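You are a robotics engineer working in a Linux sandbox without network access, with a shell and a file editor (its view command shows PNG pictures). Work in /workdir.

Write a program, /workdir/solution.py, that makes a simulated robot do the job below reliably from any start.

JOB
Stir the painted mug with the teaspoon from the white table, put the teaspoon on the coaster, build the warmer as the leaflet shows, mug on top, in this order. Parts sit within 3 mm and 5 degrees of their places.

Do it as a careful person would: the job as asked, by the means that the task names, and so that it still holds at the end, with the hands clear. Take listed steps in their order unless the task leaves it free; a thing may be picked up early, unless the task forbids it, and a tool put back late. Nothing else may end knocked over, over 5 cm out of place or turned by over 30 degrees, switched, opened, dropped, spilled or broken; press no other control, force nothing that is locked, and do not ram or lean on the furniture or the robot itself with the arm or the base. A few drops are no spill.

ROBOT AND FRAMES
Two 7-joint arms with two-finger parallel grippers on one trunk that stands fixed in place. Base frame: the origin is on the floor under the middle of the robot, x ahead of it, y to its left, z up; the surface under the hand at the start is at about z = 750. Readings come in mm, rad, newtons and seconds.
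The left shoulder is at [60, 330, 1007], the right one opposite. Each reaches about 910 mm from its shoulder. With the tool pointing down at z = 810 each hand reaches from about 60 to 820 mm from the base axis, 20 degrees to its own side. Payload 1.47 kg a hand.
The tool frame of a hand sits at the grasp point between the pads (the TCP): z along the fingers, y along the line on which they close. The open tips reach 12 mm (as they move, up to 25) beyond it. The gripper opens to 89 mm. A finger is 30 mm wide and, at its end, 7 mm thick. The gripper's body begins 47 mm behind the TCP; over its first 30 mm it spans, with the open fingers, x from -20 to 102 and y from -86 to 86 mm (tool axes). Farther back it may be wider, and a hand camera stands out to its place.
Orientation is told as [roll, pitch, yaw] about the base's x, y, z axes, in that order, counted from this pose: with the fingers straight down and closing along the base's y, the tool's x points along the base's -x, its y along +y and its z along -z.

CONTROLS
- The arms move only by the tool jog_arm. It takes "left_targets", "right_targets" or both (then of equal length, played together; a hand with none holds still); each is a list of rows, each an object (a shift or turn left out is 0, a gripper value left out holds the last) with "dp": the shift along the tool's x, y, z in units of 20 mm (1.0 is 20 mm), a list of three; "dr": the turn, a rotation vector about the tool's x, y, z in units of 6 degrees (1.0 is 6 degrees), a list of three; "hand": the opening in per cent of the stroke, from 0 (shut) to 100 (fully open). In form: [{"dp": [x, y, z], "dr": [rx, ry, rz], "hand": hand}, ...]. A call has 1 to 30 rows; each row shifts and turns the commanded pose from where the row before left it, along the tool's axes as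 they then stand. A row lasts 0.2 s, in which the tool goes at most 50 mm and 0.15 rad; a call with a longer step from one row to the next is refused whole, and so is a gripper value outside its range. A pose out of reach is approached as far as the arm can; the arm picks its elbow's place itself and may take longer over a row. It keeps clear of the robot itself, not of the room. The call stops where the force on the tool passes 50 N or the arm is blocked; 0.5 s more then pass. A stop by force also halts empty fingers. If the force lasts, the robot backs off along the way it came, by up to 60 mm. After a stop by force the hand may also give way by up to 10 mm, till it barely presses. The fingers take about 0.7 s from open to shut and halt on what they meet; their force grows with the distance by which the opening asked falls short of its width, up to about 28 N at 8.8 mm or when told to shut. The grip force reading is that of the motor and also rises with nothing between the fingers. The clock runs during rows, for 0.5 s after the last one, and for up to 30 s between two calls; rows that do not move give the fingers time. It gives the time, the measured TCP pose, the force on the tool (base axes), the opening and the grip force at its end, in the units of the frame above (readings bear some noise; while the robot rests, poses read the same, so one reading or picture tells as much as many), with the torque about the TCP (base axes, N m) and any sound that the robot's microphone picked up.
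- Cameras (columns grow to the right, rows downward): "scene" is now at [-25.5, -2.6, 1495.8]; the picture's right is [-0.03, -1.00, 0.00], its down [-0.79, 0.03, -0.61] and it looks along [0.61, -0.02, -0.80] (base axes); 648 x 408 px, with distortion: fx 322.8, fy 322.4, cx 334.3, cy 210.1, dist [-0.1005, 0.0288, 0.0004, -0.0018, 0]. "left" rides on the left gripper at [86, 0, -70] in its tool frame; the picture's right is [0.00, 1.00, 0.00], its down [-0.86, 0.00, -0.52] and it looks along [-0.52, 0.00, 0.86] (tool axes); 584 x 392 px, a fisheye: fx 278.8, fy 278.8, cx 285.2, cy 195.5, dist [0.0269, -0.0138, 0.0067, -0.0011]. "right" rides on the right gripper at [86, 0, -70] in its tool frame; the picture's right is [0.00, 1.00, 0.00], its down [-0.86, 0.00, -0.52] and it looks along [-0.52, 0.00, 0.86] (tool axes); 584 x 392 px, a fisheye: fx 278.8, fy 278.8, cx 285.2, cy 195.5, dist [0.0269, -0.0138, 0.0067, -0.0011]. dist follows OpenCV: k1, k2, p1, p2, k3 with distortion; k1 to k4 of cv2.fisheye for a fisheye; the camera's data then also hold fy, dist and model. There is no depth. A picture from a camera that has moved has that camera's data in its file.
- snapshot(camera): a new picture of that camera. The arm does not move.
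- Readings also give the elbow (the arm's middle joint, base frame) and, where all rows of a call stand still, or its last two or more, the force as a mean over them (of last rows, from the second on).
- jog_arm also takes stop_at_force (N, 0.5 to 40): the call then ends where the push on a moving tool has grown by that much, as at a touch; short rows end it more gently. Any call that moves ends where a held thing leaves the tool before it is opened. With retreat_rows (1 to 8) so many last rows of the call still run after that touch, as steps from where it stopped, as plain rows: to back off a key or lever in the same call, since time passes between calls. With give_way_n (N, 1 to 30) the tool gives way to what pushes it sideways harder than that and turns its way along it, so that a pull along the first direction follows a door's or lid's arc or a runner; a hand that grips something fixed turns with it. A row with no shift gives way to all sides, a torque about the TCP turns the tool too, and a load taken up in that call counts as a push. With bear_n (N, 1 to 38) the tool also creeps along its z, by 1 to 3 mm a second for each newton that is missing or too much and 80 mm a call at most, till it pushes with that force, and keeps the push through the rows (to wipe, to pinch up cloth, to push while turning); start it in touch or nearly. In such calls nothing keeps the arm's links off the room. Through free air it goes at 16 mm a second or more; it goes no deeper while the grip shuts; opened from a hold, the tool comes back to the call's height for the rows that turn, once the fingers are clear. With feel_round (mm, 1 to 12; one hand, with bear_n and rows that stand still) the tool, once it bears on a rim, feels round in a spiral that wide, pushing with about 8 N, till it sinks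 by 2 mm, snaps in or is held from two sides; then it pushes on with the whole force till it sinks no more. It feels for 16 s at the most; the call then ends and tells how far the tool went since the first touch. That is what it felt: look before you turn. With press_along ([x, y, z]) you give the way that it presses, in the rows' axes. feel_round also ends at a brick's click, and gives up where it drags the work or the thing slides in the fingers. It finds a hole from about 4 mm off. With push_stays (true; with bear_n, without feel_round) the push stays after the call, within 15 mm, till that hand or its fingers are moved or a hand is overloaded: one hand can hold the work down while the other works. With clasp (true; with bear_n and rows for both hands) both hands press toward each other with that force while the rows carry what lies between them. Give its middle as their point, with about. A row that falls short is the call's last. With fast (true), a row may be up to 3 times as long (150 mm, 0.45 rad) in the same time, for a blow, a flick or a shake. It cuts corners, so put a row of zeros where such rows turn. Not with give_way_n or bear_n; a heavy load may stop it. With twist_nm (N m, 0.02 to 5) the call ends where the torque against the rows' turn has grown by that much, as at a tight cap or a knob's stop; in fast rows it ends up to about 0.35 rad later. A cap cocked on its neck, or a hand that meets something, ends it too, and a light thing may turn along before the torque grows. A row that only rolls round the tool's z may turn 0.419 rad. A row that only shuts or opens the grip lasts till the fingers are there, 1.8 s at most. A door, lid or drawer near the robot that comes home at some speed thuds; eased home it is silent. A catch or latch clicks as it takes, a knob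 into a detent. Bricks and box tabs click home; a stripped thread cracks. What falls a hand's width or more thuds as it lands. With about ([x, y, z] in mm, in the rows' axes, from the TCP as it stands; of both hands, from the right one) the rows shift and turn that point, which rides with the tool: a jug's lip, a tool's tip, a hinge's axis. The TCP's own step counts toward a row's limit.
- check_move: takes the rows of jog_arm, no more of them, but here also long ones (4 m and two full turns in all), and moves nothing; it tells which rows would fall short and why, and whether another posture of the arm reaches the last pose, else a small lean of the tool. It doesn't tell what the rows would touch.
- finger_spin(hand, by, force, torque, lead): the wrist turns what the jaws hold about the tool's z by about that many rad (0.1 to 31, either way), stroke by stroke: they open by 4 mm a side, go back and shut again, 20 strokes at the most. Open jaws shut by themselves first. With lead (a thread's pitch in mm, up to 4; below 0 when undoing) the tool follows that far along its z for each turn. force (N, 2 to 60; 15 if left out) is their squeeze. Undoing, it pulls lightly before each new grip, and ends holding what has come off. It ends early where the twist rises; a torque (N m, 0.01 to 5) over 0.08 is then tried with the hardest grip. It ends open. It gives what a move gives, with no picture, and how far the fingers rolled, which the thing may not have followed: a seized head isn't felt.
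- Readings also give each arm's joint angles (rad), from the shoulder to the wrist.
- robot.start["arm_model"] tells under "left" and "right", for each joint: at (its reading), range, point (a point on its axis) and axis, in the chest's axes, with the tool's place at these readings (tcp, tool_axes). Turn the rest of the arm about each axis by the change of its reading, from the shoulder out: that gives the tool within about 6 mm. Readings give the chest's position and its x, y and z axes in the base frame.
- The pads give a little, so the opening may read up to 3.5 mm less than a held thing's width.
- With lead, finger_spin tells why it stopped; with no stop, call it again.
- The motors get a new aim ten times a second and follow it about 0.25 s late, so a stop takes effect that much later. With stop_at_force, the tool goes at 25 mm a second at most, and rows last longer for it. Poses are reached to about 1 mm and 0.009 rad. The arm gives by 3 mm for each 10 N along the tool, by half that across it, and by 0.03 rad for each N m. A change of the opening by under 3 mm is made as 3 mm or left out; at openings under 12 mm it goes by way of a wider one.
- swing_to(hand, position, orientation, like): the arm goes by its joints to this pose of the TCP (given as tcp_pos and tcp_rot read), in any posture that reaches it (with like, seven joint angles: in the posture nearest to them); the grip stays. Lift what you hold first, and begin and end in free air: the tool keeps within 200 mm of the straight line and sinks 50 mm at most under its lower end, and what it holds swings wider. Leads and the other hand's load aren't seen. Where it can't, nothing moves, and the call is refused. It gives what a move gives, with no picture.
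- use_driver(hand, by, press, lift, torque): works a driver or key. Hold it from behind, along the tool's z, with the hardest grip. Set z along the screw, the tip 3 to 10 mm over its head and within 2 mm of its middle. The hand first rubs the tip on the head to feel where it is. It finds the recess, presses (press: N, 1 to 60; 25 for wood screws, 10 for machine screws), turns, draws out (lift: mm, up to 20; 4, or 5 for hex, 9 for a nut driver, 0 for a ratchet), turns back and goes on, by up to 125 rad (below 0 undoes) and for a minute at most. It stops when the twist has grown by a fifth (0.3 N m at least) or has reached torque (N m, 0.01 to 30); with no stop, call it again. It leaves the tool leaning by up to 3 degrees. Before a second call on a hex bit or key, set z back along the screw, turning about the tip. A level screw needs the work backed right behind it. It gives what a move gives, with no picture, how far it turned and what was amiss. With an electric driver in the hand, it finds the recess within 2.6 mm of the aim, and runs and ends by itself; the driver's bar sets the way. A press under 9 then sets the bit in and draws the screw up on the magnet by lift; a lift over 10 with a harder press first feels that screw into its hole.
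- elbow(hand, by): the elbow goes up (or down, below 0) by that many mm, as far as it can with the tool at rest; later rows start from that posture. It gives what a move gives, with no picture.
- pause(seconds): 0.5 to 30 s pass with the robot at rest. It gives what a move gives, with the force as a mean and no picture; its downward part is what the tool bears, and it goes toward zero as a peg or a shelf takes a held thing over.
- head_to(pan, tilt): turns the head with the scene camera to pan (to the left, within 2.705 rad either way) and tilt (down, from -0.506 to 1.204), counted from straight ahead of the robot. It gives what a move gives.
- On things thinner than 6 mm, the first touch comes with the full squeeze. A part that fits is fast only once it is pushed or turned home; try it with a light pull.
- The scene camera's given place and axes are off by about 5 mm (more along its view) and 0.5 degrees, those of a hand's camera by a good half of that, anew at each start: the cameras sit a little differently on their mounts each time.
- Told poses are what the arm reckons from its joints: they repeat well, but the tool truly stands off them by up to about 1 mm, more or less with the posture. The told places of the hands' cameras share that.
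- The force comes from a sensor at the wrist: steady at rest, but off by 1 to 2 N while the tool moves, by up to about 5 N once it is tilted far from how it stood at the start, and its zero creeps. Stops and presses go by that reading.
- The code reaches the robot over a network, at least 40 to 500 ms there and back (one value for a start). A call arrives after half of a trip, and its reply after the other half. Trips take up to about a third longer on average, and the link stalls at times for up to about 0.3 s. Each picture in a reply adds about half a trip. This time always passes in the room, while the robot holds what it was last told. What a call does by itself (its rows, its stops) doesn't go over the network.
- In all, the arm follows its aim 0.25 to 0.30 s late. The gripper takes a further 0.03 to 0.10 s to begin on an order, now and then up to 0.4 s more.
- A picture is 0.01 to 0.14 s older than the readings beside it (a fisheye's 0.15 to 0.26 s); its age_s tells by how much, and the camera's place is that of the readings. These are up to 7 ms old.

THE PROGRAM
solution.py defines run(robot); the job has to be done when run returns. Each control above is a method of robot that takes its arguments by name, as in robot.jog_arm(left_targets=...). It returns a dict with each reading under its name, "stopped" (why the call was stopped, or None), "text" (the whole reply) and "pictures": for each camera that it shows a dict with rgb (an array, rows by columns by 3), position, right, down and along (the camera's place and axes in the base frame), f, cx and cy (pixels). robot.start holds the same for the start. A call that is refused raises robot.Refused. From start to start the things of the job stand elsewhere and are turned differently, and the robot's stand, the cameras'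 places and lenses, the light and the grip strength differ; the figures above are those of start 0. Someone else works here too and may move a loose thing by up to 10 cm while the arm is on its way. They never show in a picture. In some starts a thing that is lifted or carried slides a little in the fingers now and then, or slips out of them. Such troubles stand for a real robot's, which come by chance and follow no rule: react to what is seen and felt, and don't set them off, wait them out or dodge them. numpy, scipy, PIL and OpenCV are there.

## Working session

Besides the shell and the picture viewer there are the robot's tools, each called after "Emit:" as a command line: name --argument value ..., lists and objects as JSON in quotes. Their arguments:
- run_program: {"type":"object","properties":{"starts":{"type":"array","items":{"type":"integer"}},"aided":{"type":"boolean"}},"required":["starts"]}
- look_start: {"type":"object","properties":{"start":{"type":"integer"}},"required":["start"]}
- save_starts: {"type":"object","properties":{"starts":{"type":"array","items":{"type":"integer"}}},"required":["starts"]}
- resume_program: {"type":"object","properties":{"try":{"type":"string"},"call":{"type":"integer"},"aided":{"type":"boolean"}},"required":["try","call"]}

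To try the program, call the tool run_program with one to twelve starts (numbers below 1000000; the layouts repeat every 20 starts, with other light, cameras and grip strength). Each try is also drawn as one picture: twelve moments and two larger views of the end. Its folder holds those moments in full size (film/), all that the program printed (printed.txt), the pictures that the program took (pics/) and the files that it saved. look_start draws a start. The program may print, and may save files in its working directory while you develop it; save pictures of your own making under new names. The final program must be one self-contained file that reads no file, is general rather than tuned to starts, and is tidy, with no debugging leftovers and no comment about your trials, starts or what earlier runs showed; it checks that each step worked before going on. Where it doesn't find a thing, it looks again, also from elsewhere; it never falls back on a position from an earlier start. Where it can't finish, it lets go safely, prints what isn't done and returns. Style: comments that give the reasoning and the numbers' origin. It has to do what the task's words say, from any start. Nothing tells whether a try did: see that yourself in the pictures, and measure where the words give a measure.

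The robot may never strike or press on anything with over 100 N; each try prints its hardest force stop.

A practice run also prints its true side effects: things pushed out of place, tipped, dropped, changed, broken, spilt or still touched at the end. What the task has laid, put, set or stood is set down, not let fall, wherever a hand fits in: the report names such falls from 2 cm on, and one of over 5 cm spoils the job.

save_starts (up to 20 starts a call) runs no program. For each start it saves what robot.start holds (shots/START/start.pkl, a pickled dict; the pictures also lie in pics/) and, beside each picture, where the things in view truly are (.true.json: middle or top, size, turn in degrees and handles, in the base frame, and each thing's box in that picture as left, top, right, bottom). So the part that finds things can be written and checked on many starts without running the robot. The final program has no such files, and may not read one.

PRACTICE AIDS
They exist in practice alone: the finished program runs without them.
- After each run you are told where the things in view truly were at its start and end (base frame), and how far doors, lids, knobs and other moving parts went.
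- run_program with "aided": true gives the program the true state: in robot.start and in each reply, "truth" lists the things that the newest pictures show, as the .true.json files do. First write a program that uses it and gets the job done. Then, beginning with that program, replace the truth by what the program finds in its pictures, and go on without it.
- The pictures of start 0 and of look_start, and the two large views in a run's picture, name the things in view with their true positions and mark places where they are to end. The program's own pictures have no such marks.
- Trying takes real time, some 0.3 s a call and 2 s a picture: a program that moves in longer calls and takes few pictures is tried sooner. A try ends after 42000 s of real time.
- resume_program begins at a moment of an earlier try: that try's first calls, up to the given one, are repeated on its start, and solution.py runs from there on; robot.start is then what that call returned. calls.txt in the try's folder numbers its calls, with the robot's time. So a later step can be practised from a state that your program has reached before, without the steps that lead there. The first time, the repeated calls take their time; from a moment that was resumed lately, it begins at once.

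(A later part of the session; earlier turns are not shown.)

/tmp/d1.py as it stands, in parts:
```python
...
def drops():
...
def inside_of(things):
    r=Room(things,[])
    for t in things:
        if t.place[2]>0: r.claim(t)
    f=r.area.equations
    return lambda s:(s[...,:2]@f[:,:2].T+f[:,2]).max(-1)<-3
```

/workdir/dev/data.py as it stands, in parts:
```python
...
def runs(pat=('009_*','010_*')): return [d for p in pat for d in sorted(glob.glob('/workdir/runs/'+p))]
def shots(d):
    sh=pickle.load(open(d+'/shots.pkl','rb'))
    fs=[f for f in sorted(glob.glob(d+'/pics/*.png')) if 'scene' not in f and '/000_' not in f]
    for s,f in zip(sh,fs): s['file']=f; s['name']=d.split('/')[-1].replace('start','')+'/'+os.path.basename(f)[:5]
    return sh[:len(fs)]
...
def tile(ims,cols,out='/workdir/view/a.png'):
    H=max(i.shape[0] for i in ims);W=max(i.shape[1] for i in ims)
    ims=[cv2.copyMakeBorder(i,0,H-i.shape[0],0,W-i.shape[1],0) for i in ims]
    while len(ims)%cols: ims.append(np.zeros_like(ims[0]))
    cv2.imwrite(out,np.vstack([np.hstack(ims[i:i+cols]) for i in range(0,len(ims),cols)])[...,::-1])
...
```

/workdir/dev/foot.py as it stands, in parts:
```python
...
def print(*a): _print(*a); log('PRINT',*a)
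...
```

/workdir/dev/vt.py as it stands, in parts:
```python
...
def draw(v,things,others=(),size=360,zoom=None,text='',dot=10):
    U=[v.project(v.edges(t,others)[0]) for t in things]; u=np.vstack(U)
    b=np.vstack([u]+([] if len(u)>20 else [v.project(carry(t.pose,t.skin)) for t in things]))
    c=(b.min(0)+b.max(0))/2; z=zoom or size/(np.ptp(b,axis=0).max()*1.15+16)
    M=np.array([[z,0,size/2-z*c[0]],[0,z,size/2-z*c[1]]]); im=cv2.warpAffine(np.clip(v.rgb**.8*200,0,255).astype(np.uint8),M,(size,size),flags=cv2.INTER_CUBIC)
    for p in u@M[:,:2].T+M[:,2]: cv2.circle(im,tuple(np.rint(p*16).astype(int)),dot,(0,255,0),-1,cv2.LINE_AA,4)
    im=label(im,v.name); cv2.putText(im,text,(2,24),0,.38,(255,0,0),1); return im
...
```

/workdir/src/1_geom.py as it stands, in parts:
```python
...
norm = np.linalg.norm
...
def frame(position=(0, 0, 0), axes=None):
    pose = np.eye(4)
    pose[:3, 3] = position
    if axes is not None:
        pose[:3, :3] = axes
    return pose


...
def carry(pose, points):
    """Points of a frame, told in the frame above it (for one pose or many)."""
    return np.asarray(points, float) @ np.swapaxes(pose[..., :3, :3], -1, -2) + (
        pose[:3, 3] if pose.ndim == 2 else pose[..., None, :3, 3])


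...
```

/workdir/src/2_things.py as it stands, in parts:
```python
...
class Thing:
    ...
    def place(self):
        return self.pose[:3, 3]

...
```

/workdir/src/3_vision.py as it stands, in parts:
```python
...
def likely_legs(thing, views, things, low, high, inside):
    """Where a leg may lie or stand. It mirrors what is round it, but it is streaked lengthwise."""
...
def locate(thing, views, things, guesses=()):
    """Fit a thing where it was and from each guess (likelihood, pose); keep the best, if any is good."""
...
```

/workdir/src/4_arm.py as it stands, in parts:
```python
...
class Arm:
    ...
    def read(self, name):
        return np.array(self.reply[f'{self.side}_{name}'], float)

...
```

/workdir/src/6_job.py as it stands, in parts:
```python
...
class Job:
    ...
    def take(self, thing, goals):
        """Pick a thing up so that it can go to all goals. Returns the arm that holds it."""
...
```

```bash
cd /workdir; cat > /tmp/d4.py <<'E'
exec(open('/tmp/d1.py').read())
for d in runs(['017_start111','017_start116','017_start118']):
    for s in shots(d):
        L=[[int(x) for x in t['centre'][:2]] for t in s['truth'] if t['name']=='warmer leg' and t['tilt']>5]
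        if L: print(s['name'][4:],L,end='; ')
    print()
D=[d for d in drops() if d[0].kind=='leg' and d[2][0].name[4:11] in('111/190','116/192','117/153','118/162')]; ims=[]
for th,things,views,t in D:
    G=[(l,g) for l,g in likely_legs(th,views,things,th.place[:2]-280,th.place[:2]+280,inside_of(things)) if abs(g[2,2])<.7 and norm(carry(g,35*Z)-t['centre'])<20]
    th.lost=True; locate(th,views,things,G); P=th.pose
    for v in views: ims.append(draw(v,[th],things,size=250,dot=5))
    th.pose=frame(t['centre']-carry(P,35*Z))@P
    for v in views: ims.append(draw(v,[th],things,size=250,dot=5))
tile(ims,6)
E
python3 /tmp/d4.py
```

```text
111/190_l [[589, 215]]; 111/194_l [[589, 215]]; 111/197_l [[589, 215]]; 111/200_l [[589, 215]]; 111/205_l [[589, 215]]; 111/220_l [[589, 214], [614, 76]]; 111/223_l [[589, 214], [614, 76]]; 111/228_l [[589, 214], [614, 76]]; 111/231_l [[589, 214], [614, 76]]; 111/235_l [[589, 214], [614, 76]]; 111/251_l [[589, 214], [614, 76]]; 111/254_l [[589, 214], [614, 76]]; 111/258_l [[589, 214], [614, 76]]; 111/261_l [[589, 214], [614, 76]]; 111/265_l [[589, 214], [614, 76]]; 111/281_l [[589, 214], [614, 76]]; 111/284_l [[589, 214], [614, 76]]; 111/287_l [[589, 214], [614, 76]]; 
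116/126_l [[595, 158]]; 116/129_l [[595, 158]]; 116/133_l [[595, 158]]; 116/140_r [[595, 158]]; 116/144_r [[595, 158]]; 116/161_r [[594, 158]]; 116/164_r [[594, 158]]; 116/168_r [[594, 158]]; 116/174_l [[594, 158]]; 116/178_l [[594, 158]]; 116/192_l [[594, 158], [547, 76]]; 116/196_l [[594, 158], [547, 76]]; 116/199_l [[594, 158], [547, 76]]; 116/202_l [[594, 158], [547, 76]]; 116/207_l [[594, 158], [547, 76]]; 116/222_l [[505, 110], [594, 158], [550, 74]]; 116/225_l [[505, 110], [594, 158], [550, 74]]; 116/228_l [[505, 110], [594, 158], [550, 74]]; 116/235_r [[505, 110], [594, 158], [550, 74]]; 116/239_r [[505, 110], [594, 158], [550, 74]]; 116/255_r [[505, 110], [594, 158], [550, 74]]; 116/259_r [[505, 110], [594, 158], [550, 74]]; 116/262_r [[505, 110], [594, 158], [550, 74]]; 
118/162_l [[495, 188]]; 118/165_l [[495, 188]]; 118/169_l [[495, 188]]; 118/173_l [[495, 188]]; 118/178_l [[495, 188]]; 118/192_l [[495, 188]]; 118/195_l [[495, 188]]; 118/198_l [[495, 188]]; 118/202_l [[495, 188]]; 118/206_l [[495, 188]]; 118/222_l [[495, 188], [510, 105]]; 118/225_l [[495, 188], [510, 105]]; 118/229_l [[495, 188], [510, 105]]; 118/232_l [[495, 188], [510, 105]]; 118/236_l [[495, 188], [510, 105]]; 118/252_l [[495, 188], [510, 105]]; 118/256_l [[495, 188], [510, 105]]; 118/259_l [[495, 188], [510, 105]]; 
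```

View /workdir/view/a.png

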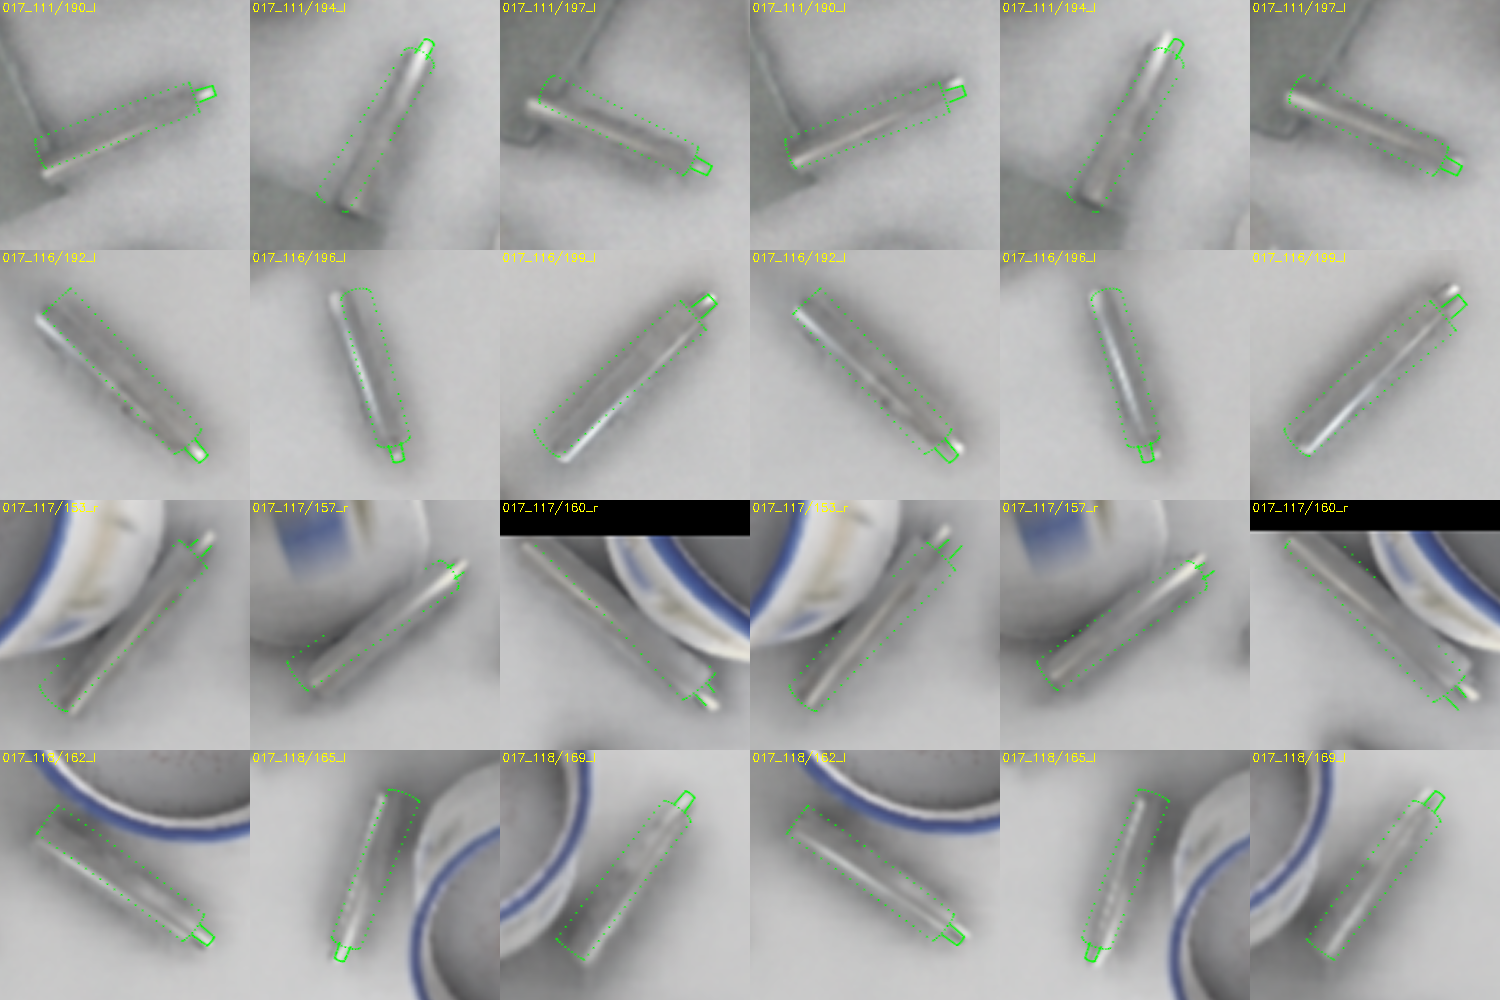

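```bash
cd /workdir && for d in runs/009_* runs/010_* runs/013_* runs/014_* runs/015_* runs/016_* runs/017_*; do grep -n -i -E "leaves|left the|slid out|no longer|fell out" $d/log.txt | sed 's/  */ /g; s/ F \[[^]]*\]//; s/ j \[[^]]*\]//' | cut -c1-190 | sed "s|^|${d#runs/} |"; done; for d in runs/013_* runs/016_* runs/017_*; do grep -E "PRINT.*slipped|^SLID" $d/log.txt | cut -c1-60 | sed "s|^|${d#runs/} |"; done
```

```text
009_start5 24: . 73.2 r 24 [667.1 -38.1 917.1] w 0.0 stopped in row 16 (right hand): the held thing left the tool
010_start9 22: . 78 57.5 r 49 [ 410.2 -233.3 904.5] T [0.0, 0.08, 0.05] w 0.0 stopped in row 5 (right hand): the held thing left the tool
016_start104 226: . 187 3838 327.4 r 30 [575.8 56.8 880.1] h 51 t 10 w 0.0 stopped in row 9 (right hand): the held thing left the tool
016_start105 34: . 35 83 65.0 r 5 [ 660.3 -386.1 800.3] h 15 t 14 w 0.0 stopped in row 5 (right hand): the held thing left the tool
016_start108 169: . 146 3908 300.0 l 29 [542.6 328.1 902.5] h -56 t 35 w 0.0 stopped in row 5 (left hand): the held thing left the tool
016_start109 194: . 162 3708 333.3 r 27 [489.7 90. 919.8] h 11 t 11 w 0.0 stopped in row 7 (right hand): the held thing left the tool
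017_start111 36: . 37 92 65.7 r 5 [ 661.4 -105.9 797.9] h 181 t -1 w 0.0 stopped in row 5 (right hand): the held thing left the tool
017_start113 36: . 37 108 74.3 r 5 [ 488. -215.5 801.7] h -9 t -13 w 0.0 stopped in row 5 (right hand): the held thing left the tool
013_start100 SLID teaspoon ['0.51', '0.63'] [-1.2  0.7 -5.8] 2.1 err [-0.
013_start101 SLID teaspoon ['0.59', '0.77'] [-1.5  0.2  5.7] 2.0 ERR [ 0.
013_start101 SLID leg ['0.60', '0.78'] [ 0.1  0.1 -3.1] 0.4 err [ 0.8  0.
013_start101 SLID leg ['0.51', '0.89'] [-1.   3.  -2.4] 3.2 err [-0.6  0.
013_start101 SLID leg ['0.39', '0.55'] [-0.6 -1.1  6.7] 1.1 ERR [1.8 1.3 
013_start103 SLID leg ['0.48', '0.59'] [ -1.1   4.2 -14.3] 4.4 ERR [ -0.3
013_start105 SLID tea light ['0.77', '0.90'] [ 0.3  0.3 -3. ] 0.8 err [ 0
013_start109 SLID leg ['0.38', '0.48'] [-1.9 -1.6  1.4] 2.5 ERR [-0.5 -0.
013_start109 SLID leg ['0.54', '0.80'] [-1.2  2.1 -1.5] 2.6 err [ 0.2 -1.
013_start111 SLID teaspoon ['0.56', '0.72'] [ 1.4 -0.7  2.1] 3.1 ERR [-2.
013_start111 SLID teaspoon ['0.43', '0.63'] [  0.9   0.6 -11.6] 0.5 err [
013_start111 SLID leg ['0.19', '0.63'] [0.2 0.  6.4] 0.4 ERR [3.6 1.  7.1
013_start111 SLID leg ['0.61', '0.72'] [-0.1 -0.3 -3.1] 0.6 ERR [ 0.3 -0.
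013_start112 SLID teaspoon ['0.54', '0.70'] [-1.6  0.6  4.5] 2.7 err [-1.
013_start112 SLID leg ['0.33', '0.56'] [0.5 0.2 4.3] 0.2 ERR [2.9 0.8 2.2
013_start114 SLID leg ['0.30', '0.51'] [ 0.8 -0.   5.3] 1.2 ERR [ 0.6 -0.
013_start114 SLID leg ['0.59', '0.70'] [ 0.7  0.4 -2.8] 0.7 err [-0.9  0.
016_start101 SLID leg 0.62 0.74 [ 0.2  0.5 -3.1] 0.3 err [ 0.5 -0.5 -0.2]
016_start102 SLID leg 0.50 0.66 [-0.1  0.1 -5.3] 0.1 ERR [ 1.5  1.2 -4. ]
016_start102 SLID leg 0.42 0.64 [ -0.5   0.1 -11.5] 0.4 ERR [  0.9   1.6 
016_start103 SLID leg 0.63 0.73 [-0.3  0.2 -2.5] 0.2 err [-1.7 -0.6 -2.3]
016_start104 SLID leg 0.63 0.74 [ -0.1  -0.  -10.6] 0.3 ERR [ 0.6 -0.3 -8
016_start104 SLID leg 0.29 0.84 [ -0.4  -1.8 -12. ] 1.3 ERR [0.5 2.8 2.9]
016_start104 PRINT the leg slipped out of the fingers; trying again
016_start105 PRINT the teaspoon slipped out of the fingers; trying again
016_start107 SLID leg 0.56 0.76 [-0.   0.2 -3. ] 0.1 err [-0.2  0.6 -1. ]
016_start108 PRINT the leg slipped out of the fingers; trying again
016_start109 PRINT the leg slipped out of the fingers; trying again
016_start114 SLID leg 0.46 0.58 [ 0.2  0.3 -4.4] 0.5 ERR [ 7.3  0.6 -3.9]
017_start111 PRINT the teaspoon slipped out of the fingers; trying again
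017_start113 PRINT the teaspoon slipped out of the fingers; trying againgrep: runs/014_start109/log.txt: No such file or directory
grep: runs/015_start109/log.txt: No such file or directory
```

```bash
cd /workdir
for d in runs/013_* runs/016_* runs/017_*; do awk -v d=${d#runs/} '/^LOC/{for(i=1;i<=NF;i++) if($i=="moved" && $(i+1)>12 && $(i+1)<1000) print d,$0}' $d/log.txt | sed 's/  */ /g' | cut -c1-170; done; dev/L 017 110 | sed -n 22,48p | sed 's/ F \[[^]]*\]//; s/ j \[[^]]*\]//' | cut -c1-150
```

```text
013_start105 LOC leg 1 views 13 guesses first 0.21 best 0.47 share 0.32 [701.7 160.9 763.6] moved 119.1 177.2 ERR [ 34.8 11.2 -29.5] tilt 90/0 0.1s
013_start109 LOC leg 3 views 13 guesses first 0.42 best 0.66 share 1.00 [750. 272.4 774.4] moved 250.4 171.0 ERR [183.8 117.7 -18.7] tilt 90/0 0.3s
013_start111 LOC leg 9 views 13 guesses first 0.44 best 0.65 share 1.00 [ 640.2 -397.9 757.6] moved 709.0 118.6 ERR [ -46.5 -308.9 -31. ] tilt 89/0 1.1s
013_start114 LOC leg 3 views 13 guesses first 0.36 best 0.51 share 0.70 [851.1 136. 766.3] moved 207.7 132.5 ERR [ 179.9 -107.5 -26.1] tilt 89/0 0.3s
016_start104 LOC leg 9 views 12 guesses first 0.17 best 0.48 share 0.00 [541.7 444.7 755.4] moved 396.4 142.3 ERR [-40.4 332.7 -37.6] tilt 90/0 1.2s
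016_start108 LOC leg 9 views 12 guesses first 0.09 best 0.62 share 1.00 [ 593.8 -338. 756.7] moved 671.2 122.7 ERR [ 9.4 -684. -36.3] tilt 90/0 1.3s
016_start109 LOC leg 9 views 12 guesses first 0.13 best 0.58 share 0.00 [ 773.5 -589. 756.1] moved 743.6 123.0 ERR [ 155.6 -361.9 -32.9] tilt 90/0 1.1s
017_start110 LOC teaspoon 1 views 8 guesses first 0.00 best 0.78 share 1.00 [ 303.9 -230.4 750.4] moved 99.8 4.4 err [-0.1 -0.4 0.4] tilt 0/0 dyaw 0.1 0.2s
 . 24 84 60.7 r 28 [405.7 -195.5 857.8] h 266 t 12 w 88.8
 . 25 snap 6 ['inspect', 5, 'take']
LOC teaspoon first 0.74 best 0.75 share 1.00 [400.7 -254.4 748.9] moved 3.7 0.3 err [-0.3 -0.6 -1.1] tilt 1/0 dyaw -0.2
 . 26 89 63.5 r 1 [405.8 -195.4 857.9] h 266 t 12 w 27.5
 . 28 92 66.1 r 6 [402.1 -229.9 797.] h 266 t 11 w 27.5
 . 29 snap 7 ['last_look', 5, 'take']
MISS teaspoon first 0.00 best 0.00 share 1.00 [400.7 -254.4 748.9] moved 0.0 0.0 ERR [96.7 -24.6 -1.1] tilt 1/0 dyaw -4.2
PRINT the teaspoon seems to have been moved; trying again
 . 30 96 68.2 r 1 [402.1 -229.8 797.1] h 266 t 11 w 41.6
 . 31 97 69.5 r 2 [401.8 -229.6 817.7] h 266 t 11 w 41.6
 . 32 99 71.0 r 1 [401.7 -229.3 817.4] h 266 t 11 w 88.8
PLAN teaspoon right 266 11
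 . 34 105 73.8 r 5 [404.2 -198.6 858.1] h 266 t 12 w 88.8
 . 35 snap 8 ['inspect', 5, 'take']
LOC teaspoon first 0.00 best 0.78 share 1.00 [303.9 -230.4 750.4] moved 99.8 4.4 err [-0.1 -0.4 0.4] tilt 0/0 dyaw 0.1
PLAN teaspoon right 90 -24
 . 37 116 82.9 r 30 [471.5 -247.8 877.7] h 28 t 19 w 88.8
 . 38 122 88.6 r 24 [344.5 -302.4 894.9] h 120 t 24 w 88.8
 . 39 snap 9 ['inspect', 5, 'take']
LOC teaspoon first 0.75 best 0.75 share 1.00 [302.9 -229.5 750.6] moved 1.3 0.2 err [-1.1 0.6 0.6] tilt 0/0 dyaw 0.2
 . 40 128 91.2 r 1 [344.6 -302.3 894.9] h 120 t 24 w 27.5
 . 42 136 98.8 r 30 [351.1 -197.7 834.7] h 75 t -19 w 27.5
 . 43 139 101.0 r 6 [302.2 -200.1 799.2] h 90 t -24 w 27.5
 . 44 snap 10 ['last_look', 5, 'take']
LOC teaspoon first 0.81 best 0.81 share 1.00 [303. -230.8 750.6] moved 1.4 1.0 err [-1. -0.9 0.6] tilt 1/0 dyaw 0.4
 . 45 142 103.0 r 2 [302.8 -200.9 795.7] h 91 t -23 w 27.5
 . 46 144 104.6 r 3 [302.6 -201.5 785.] h 90 t -23 w 27.5
```

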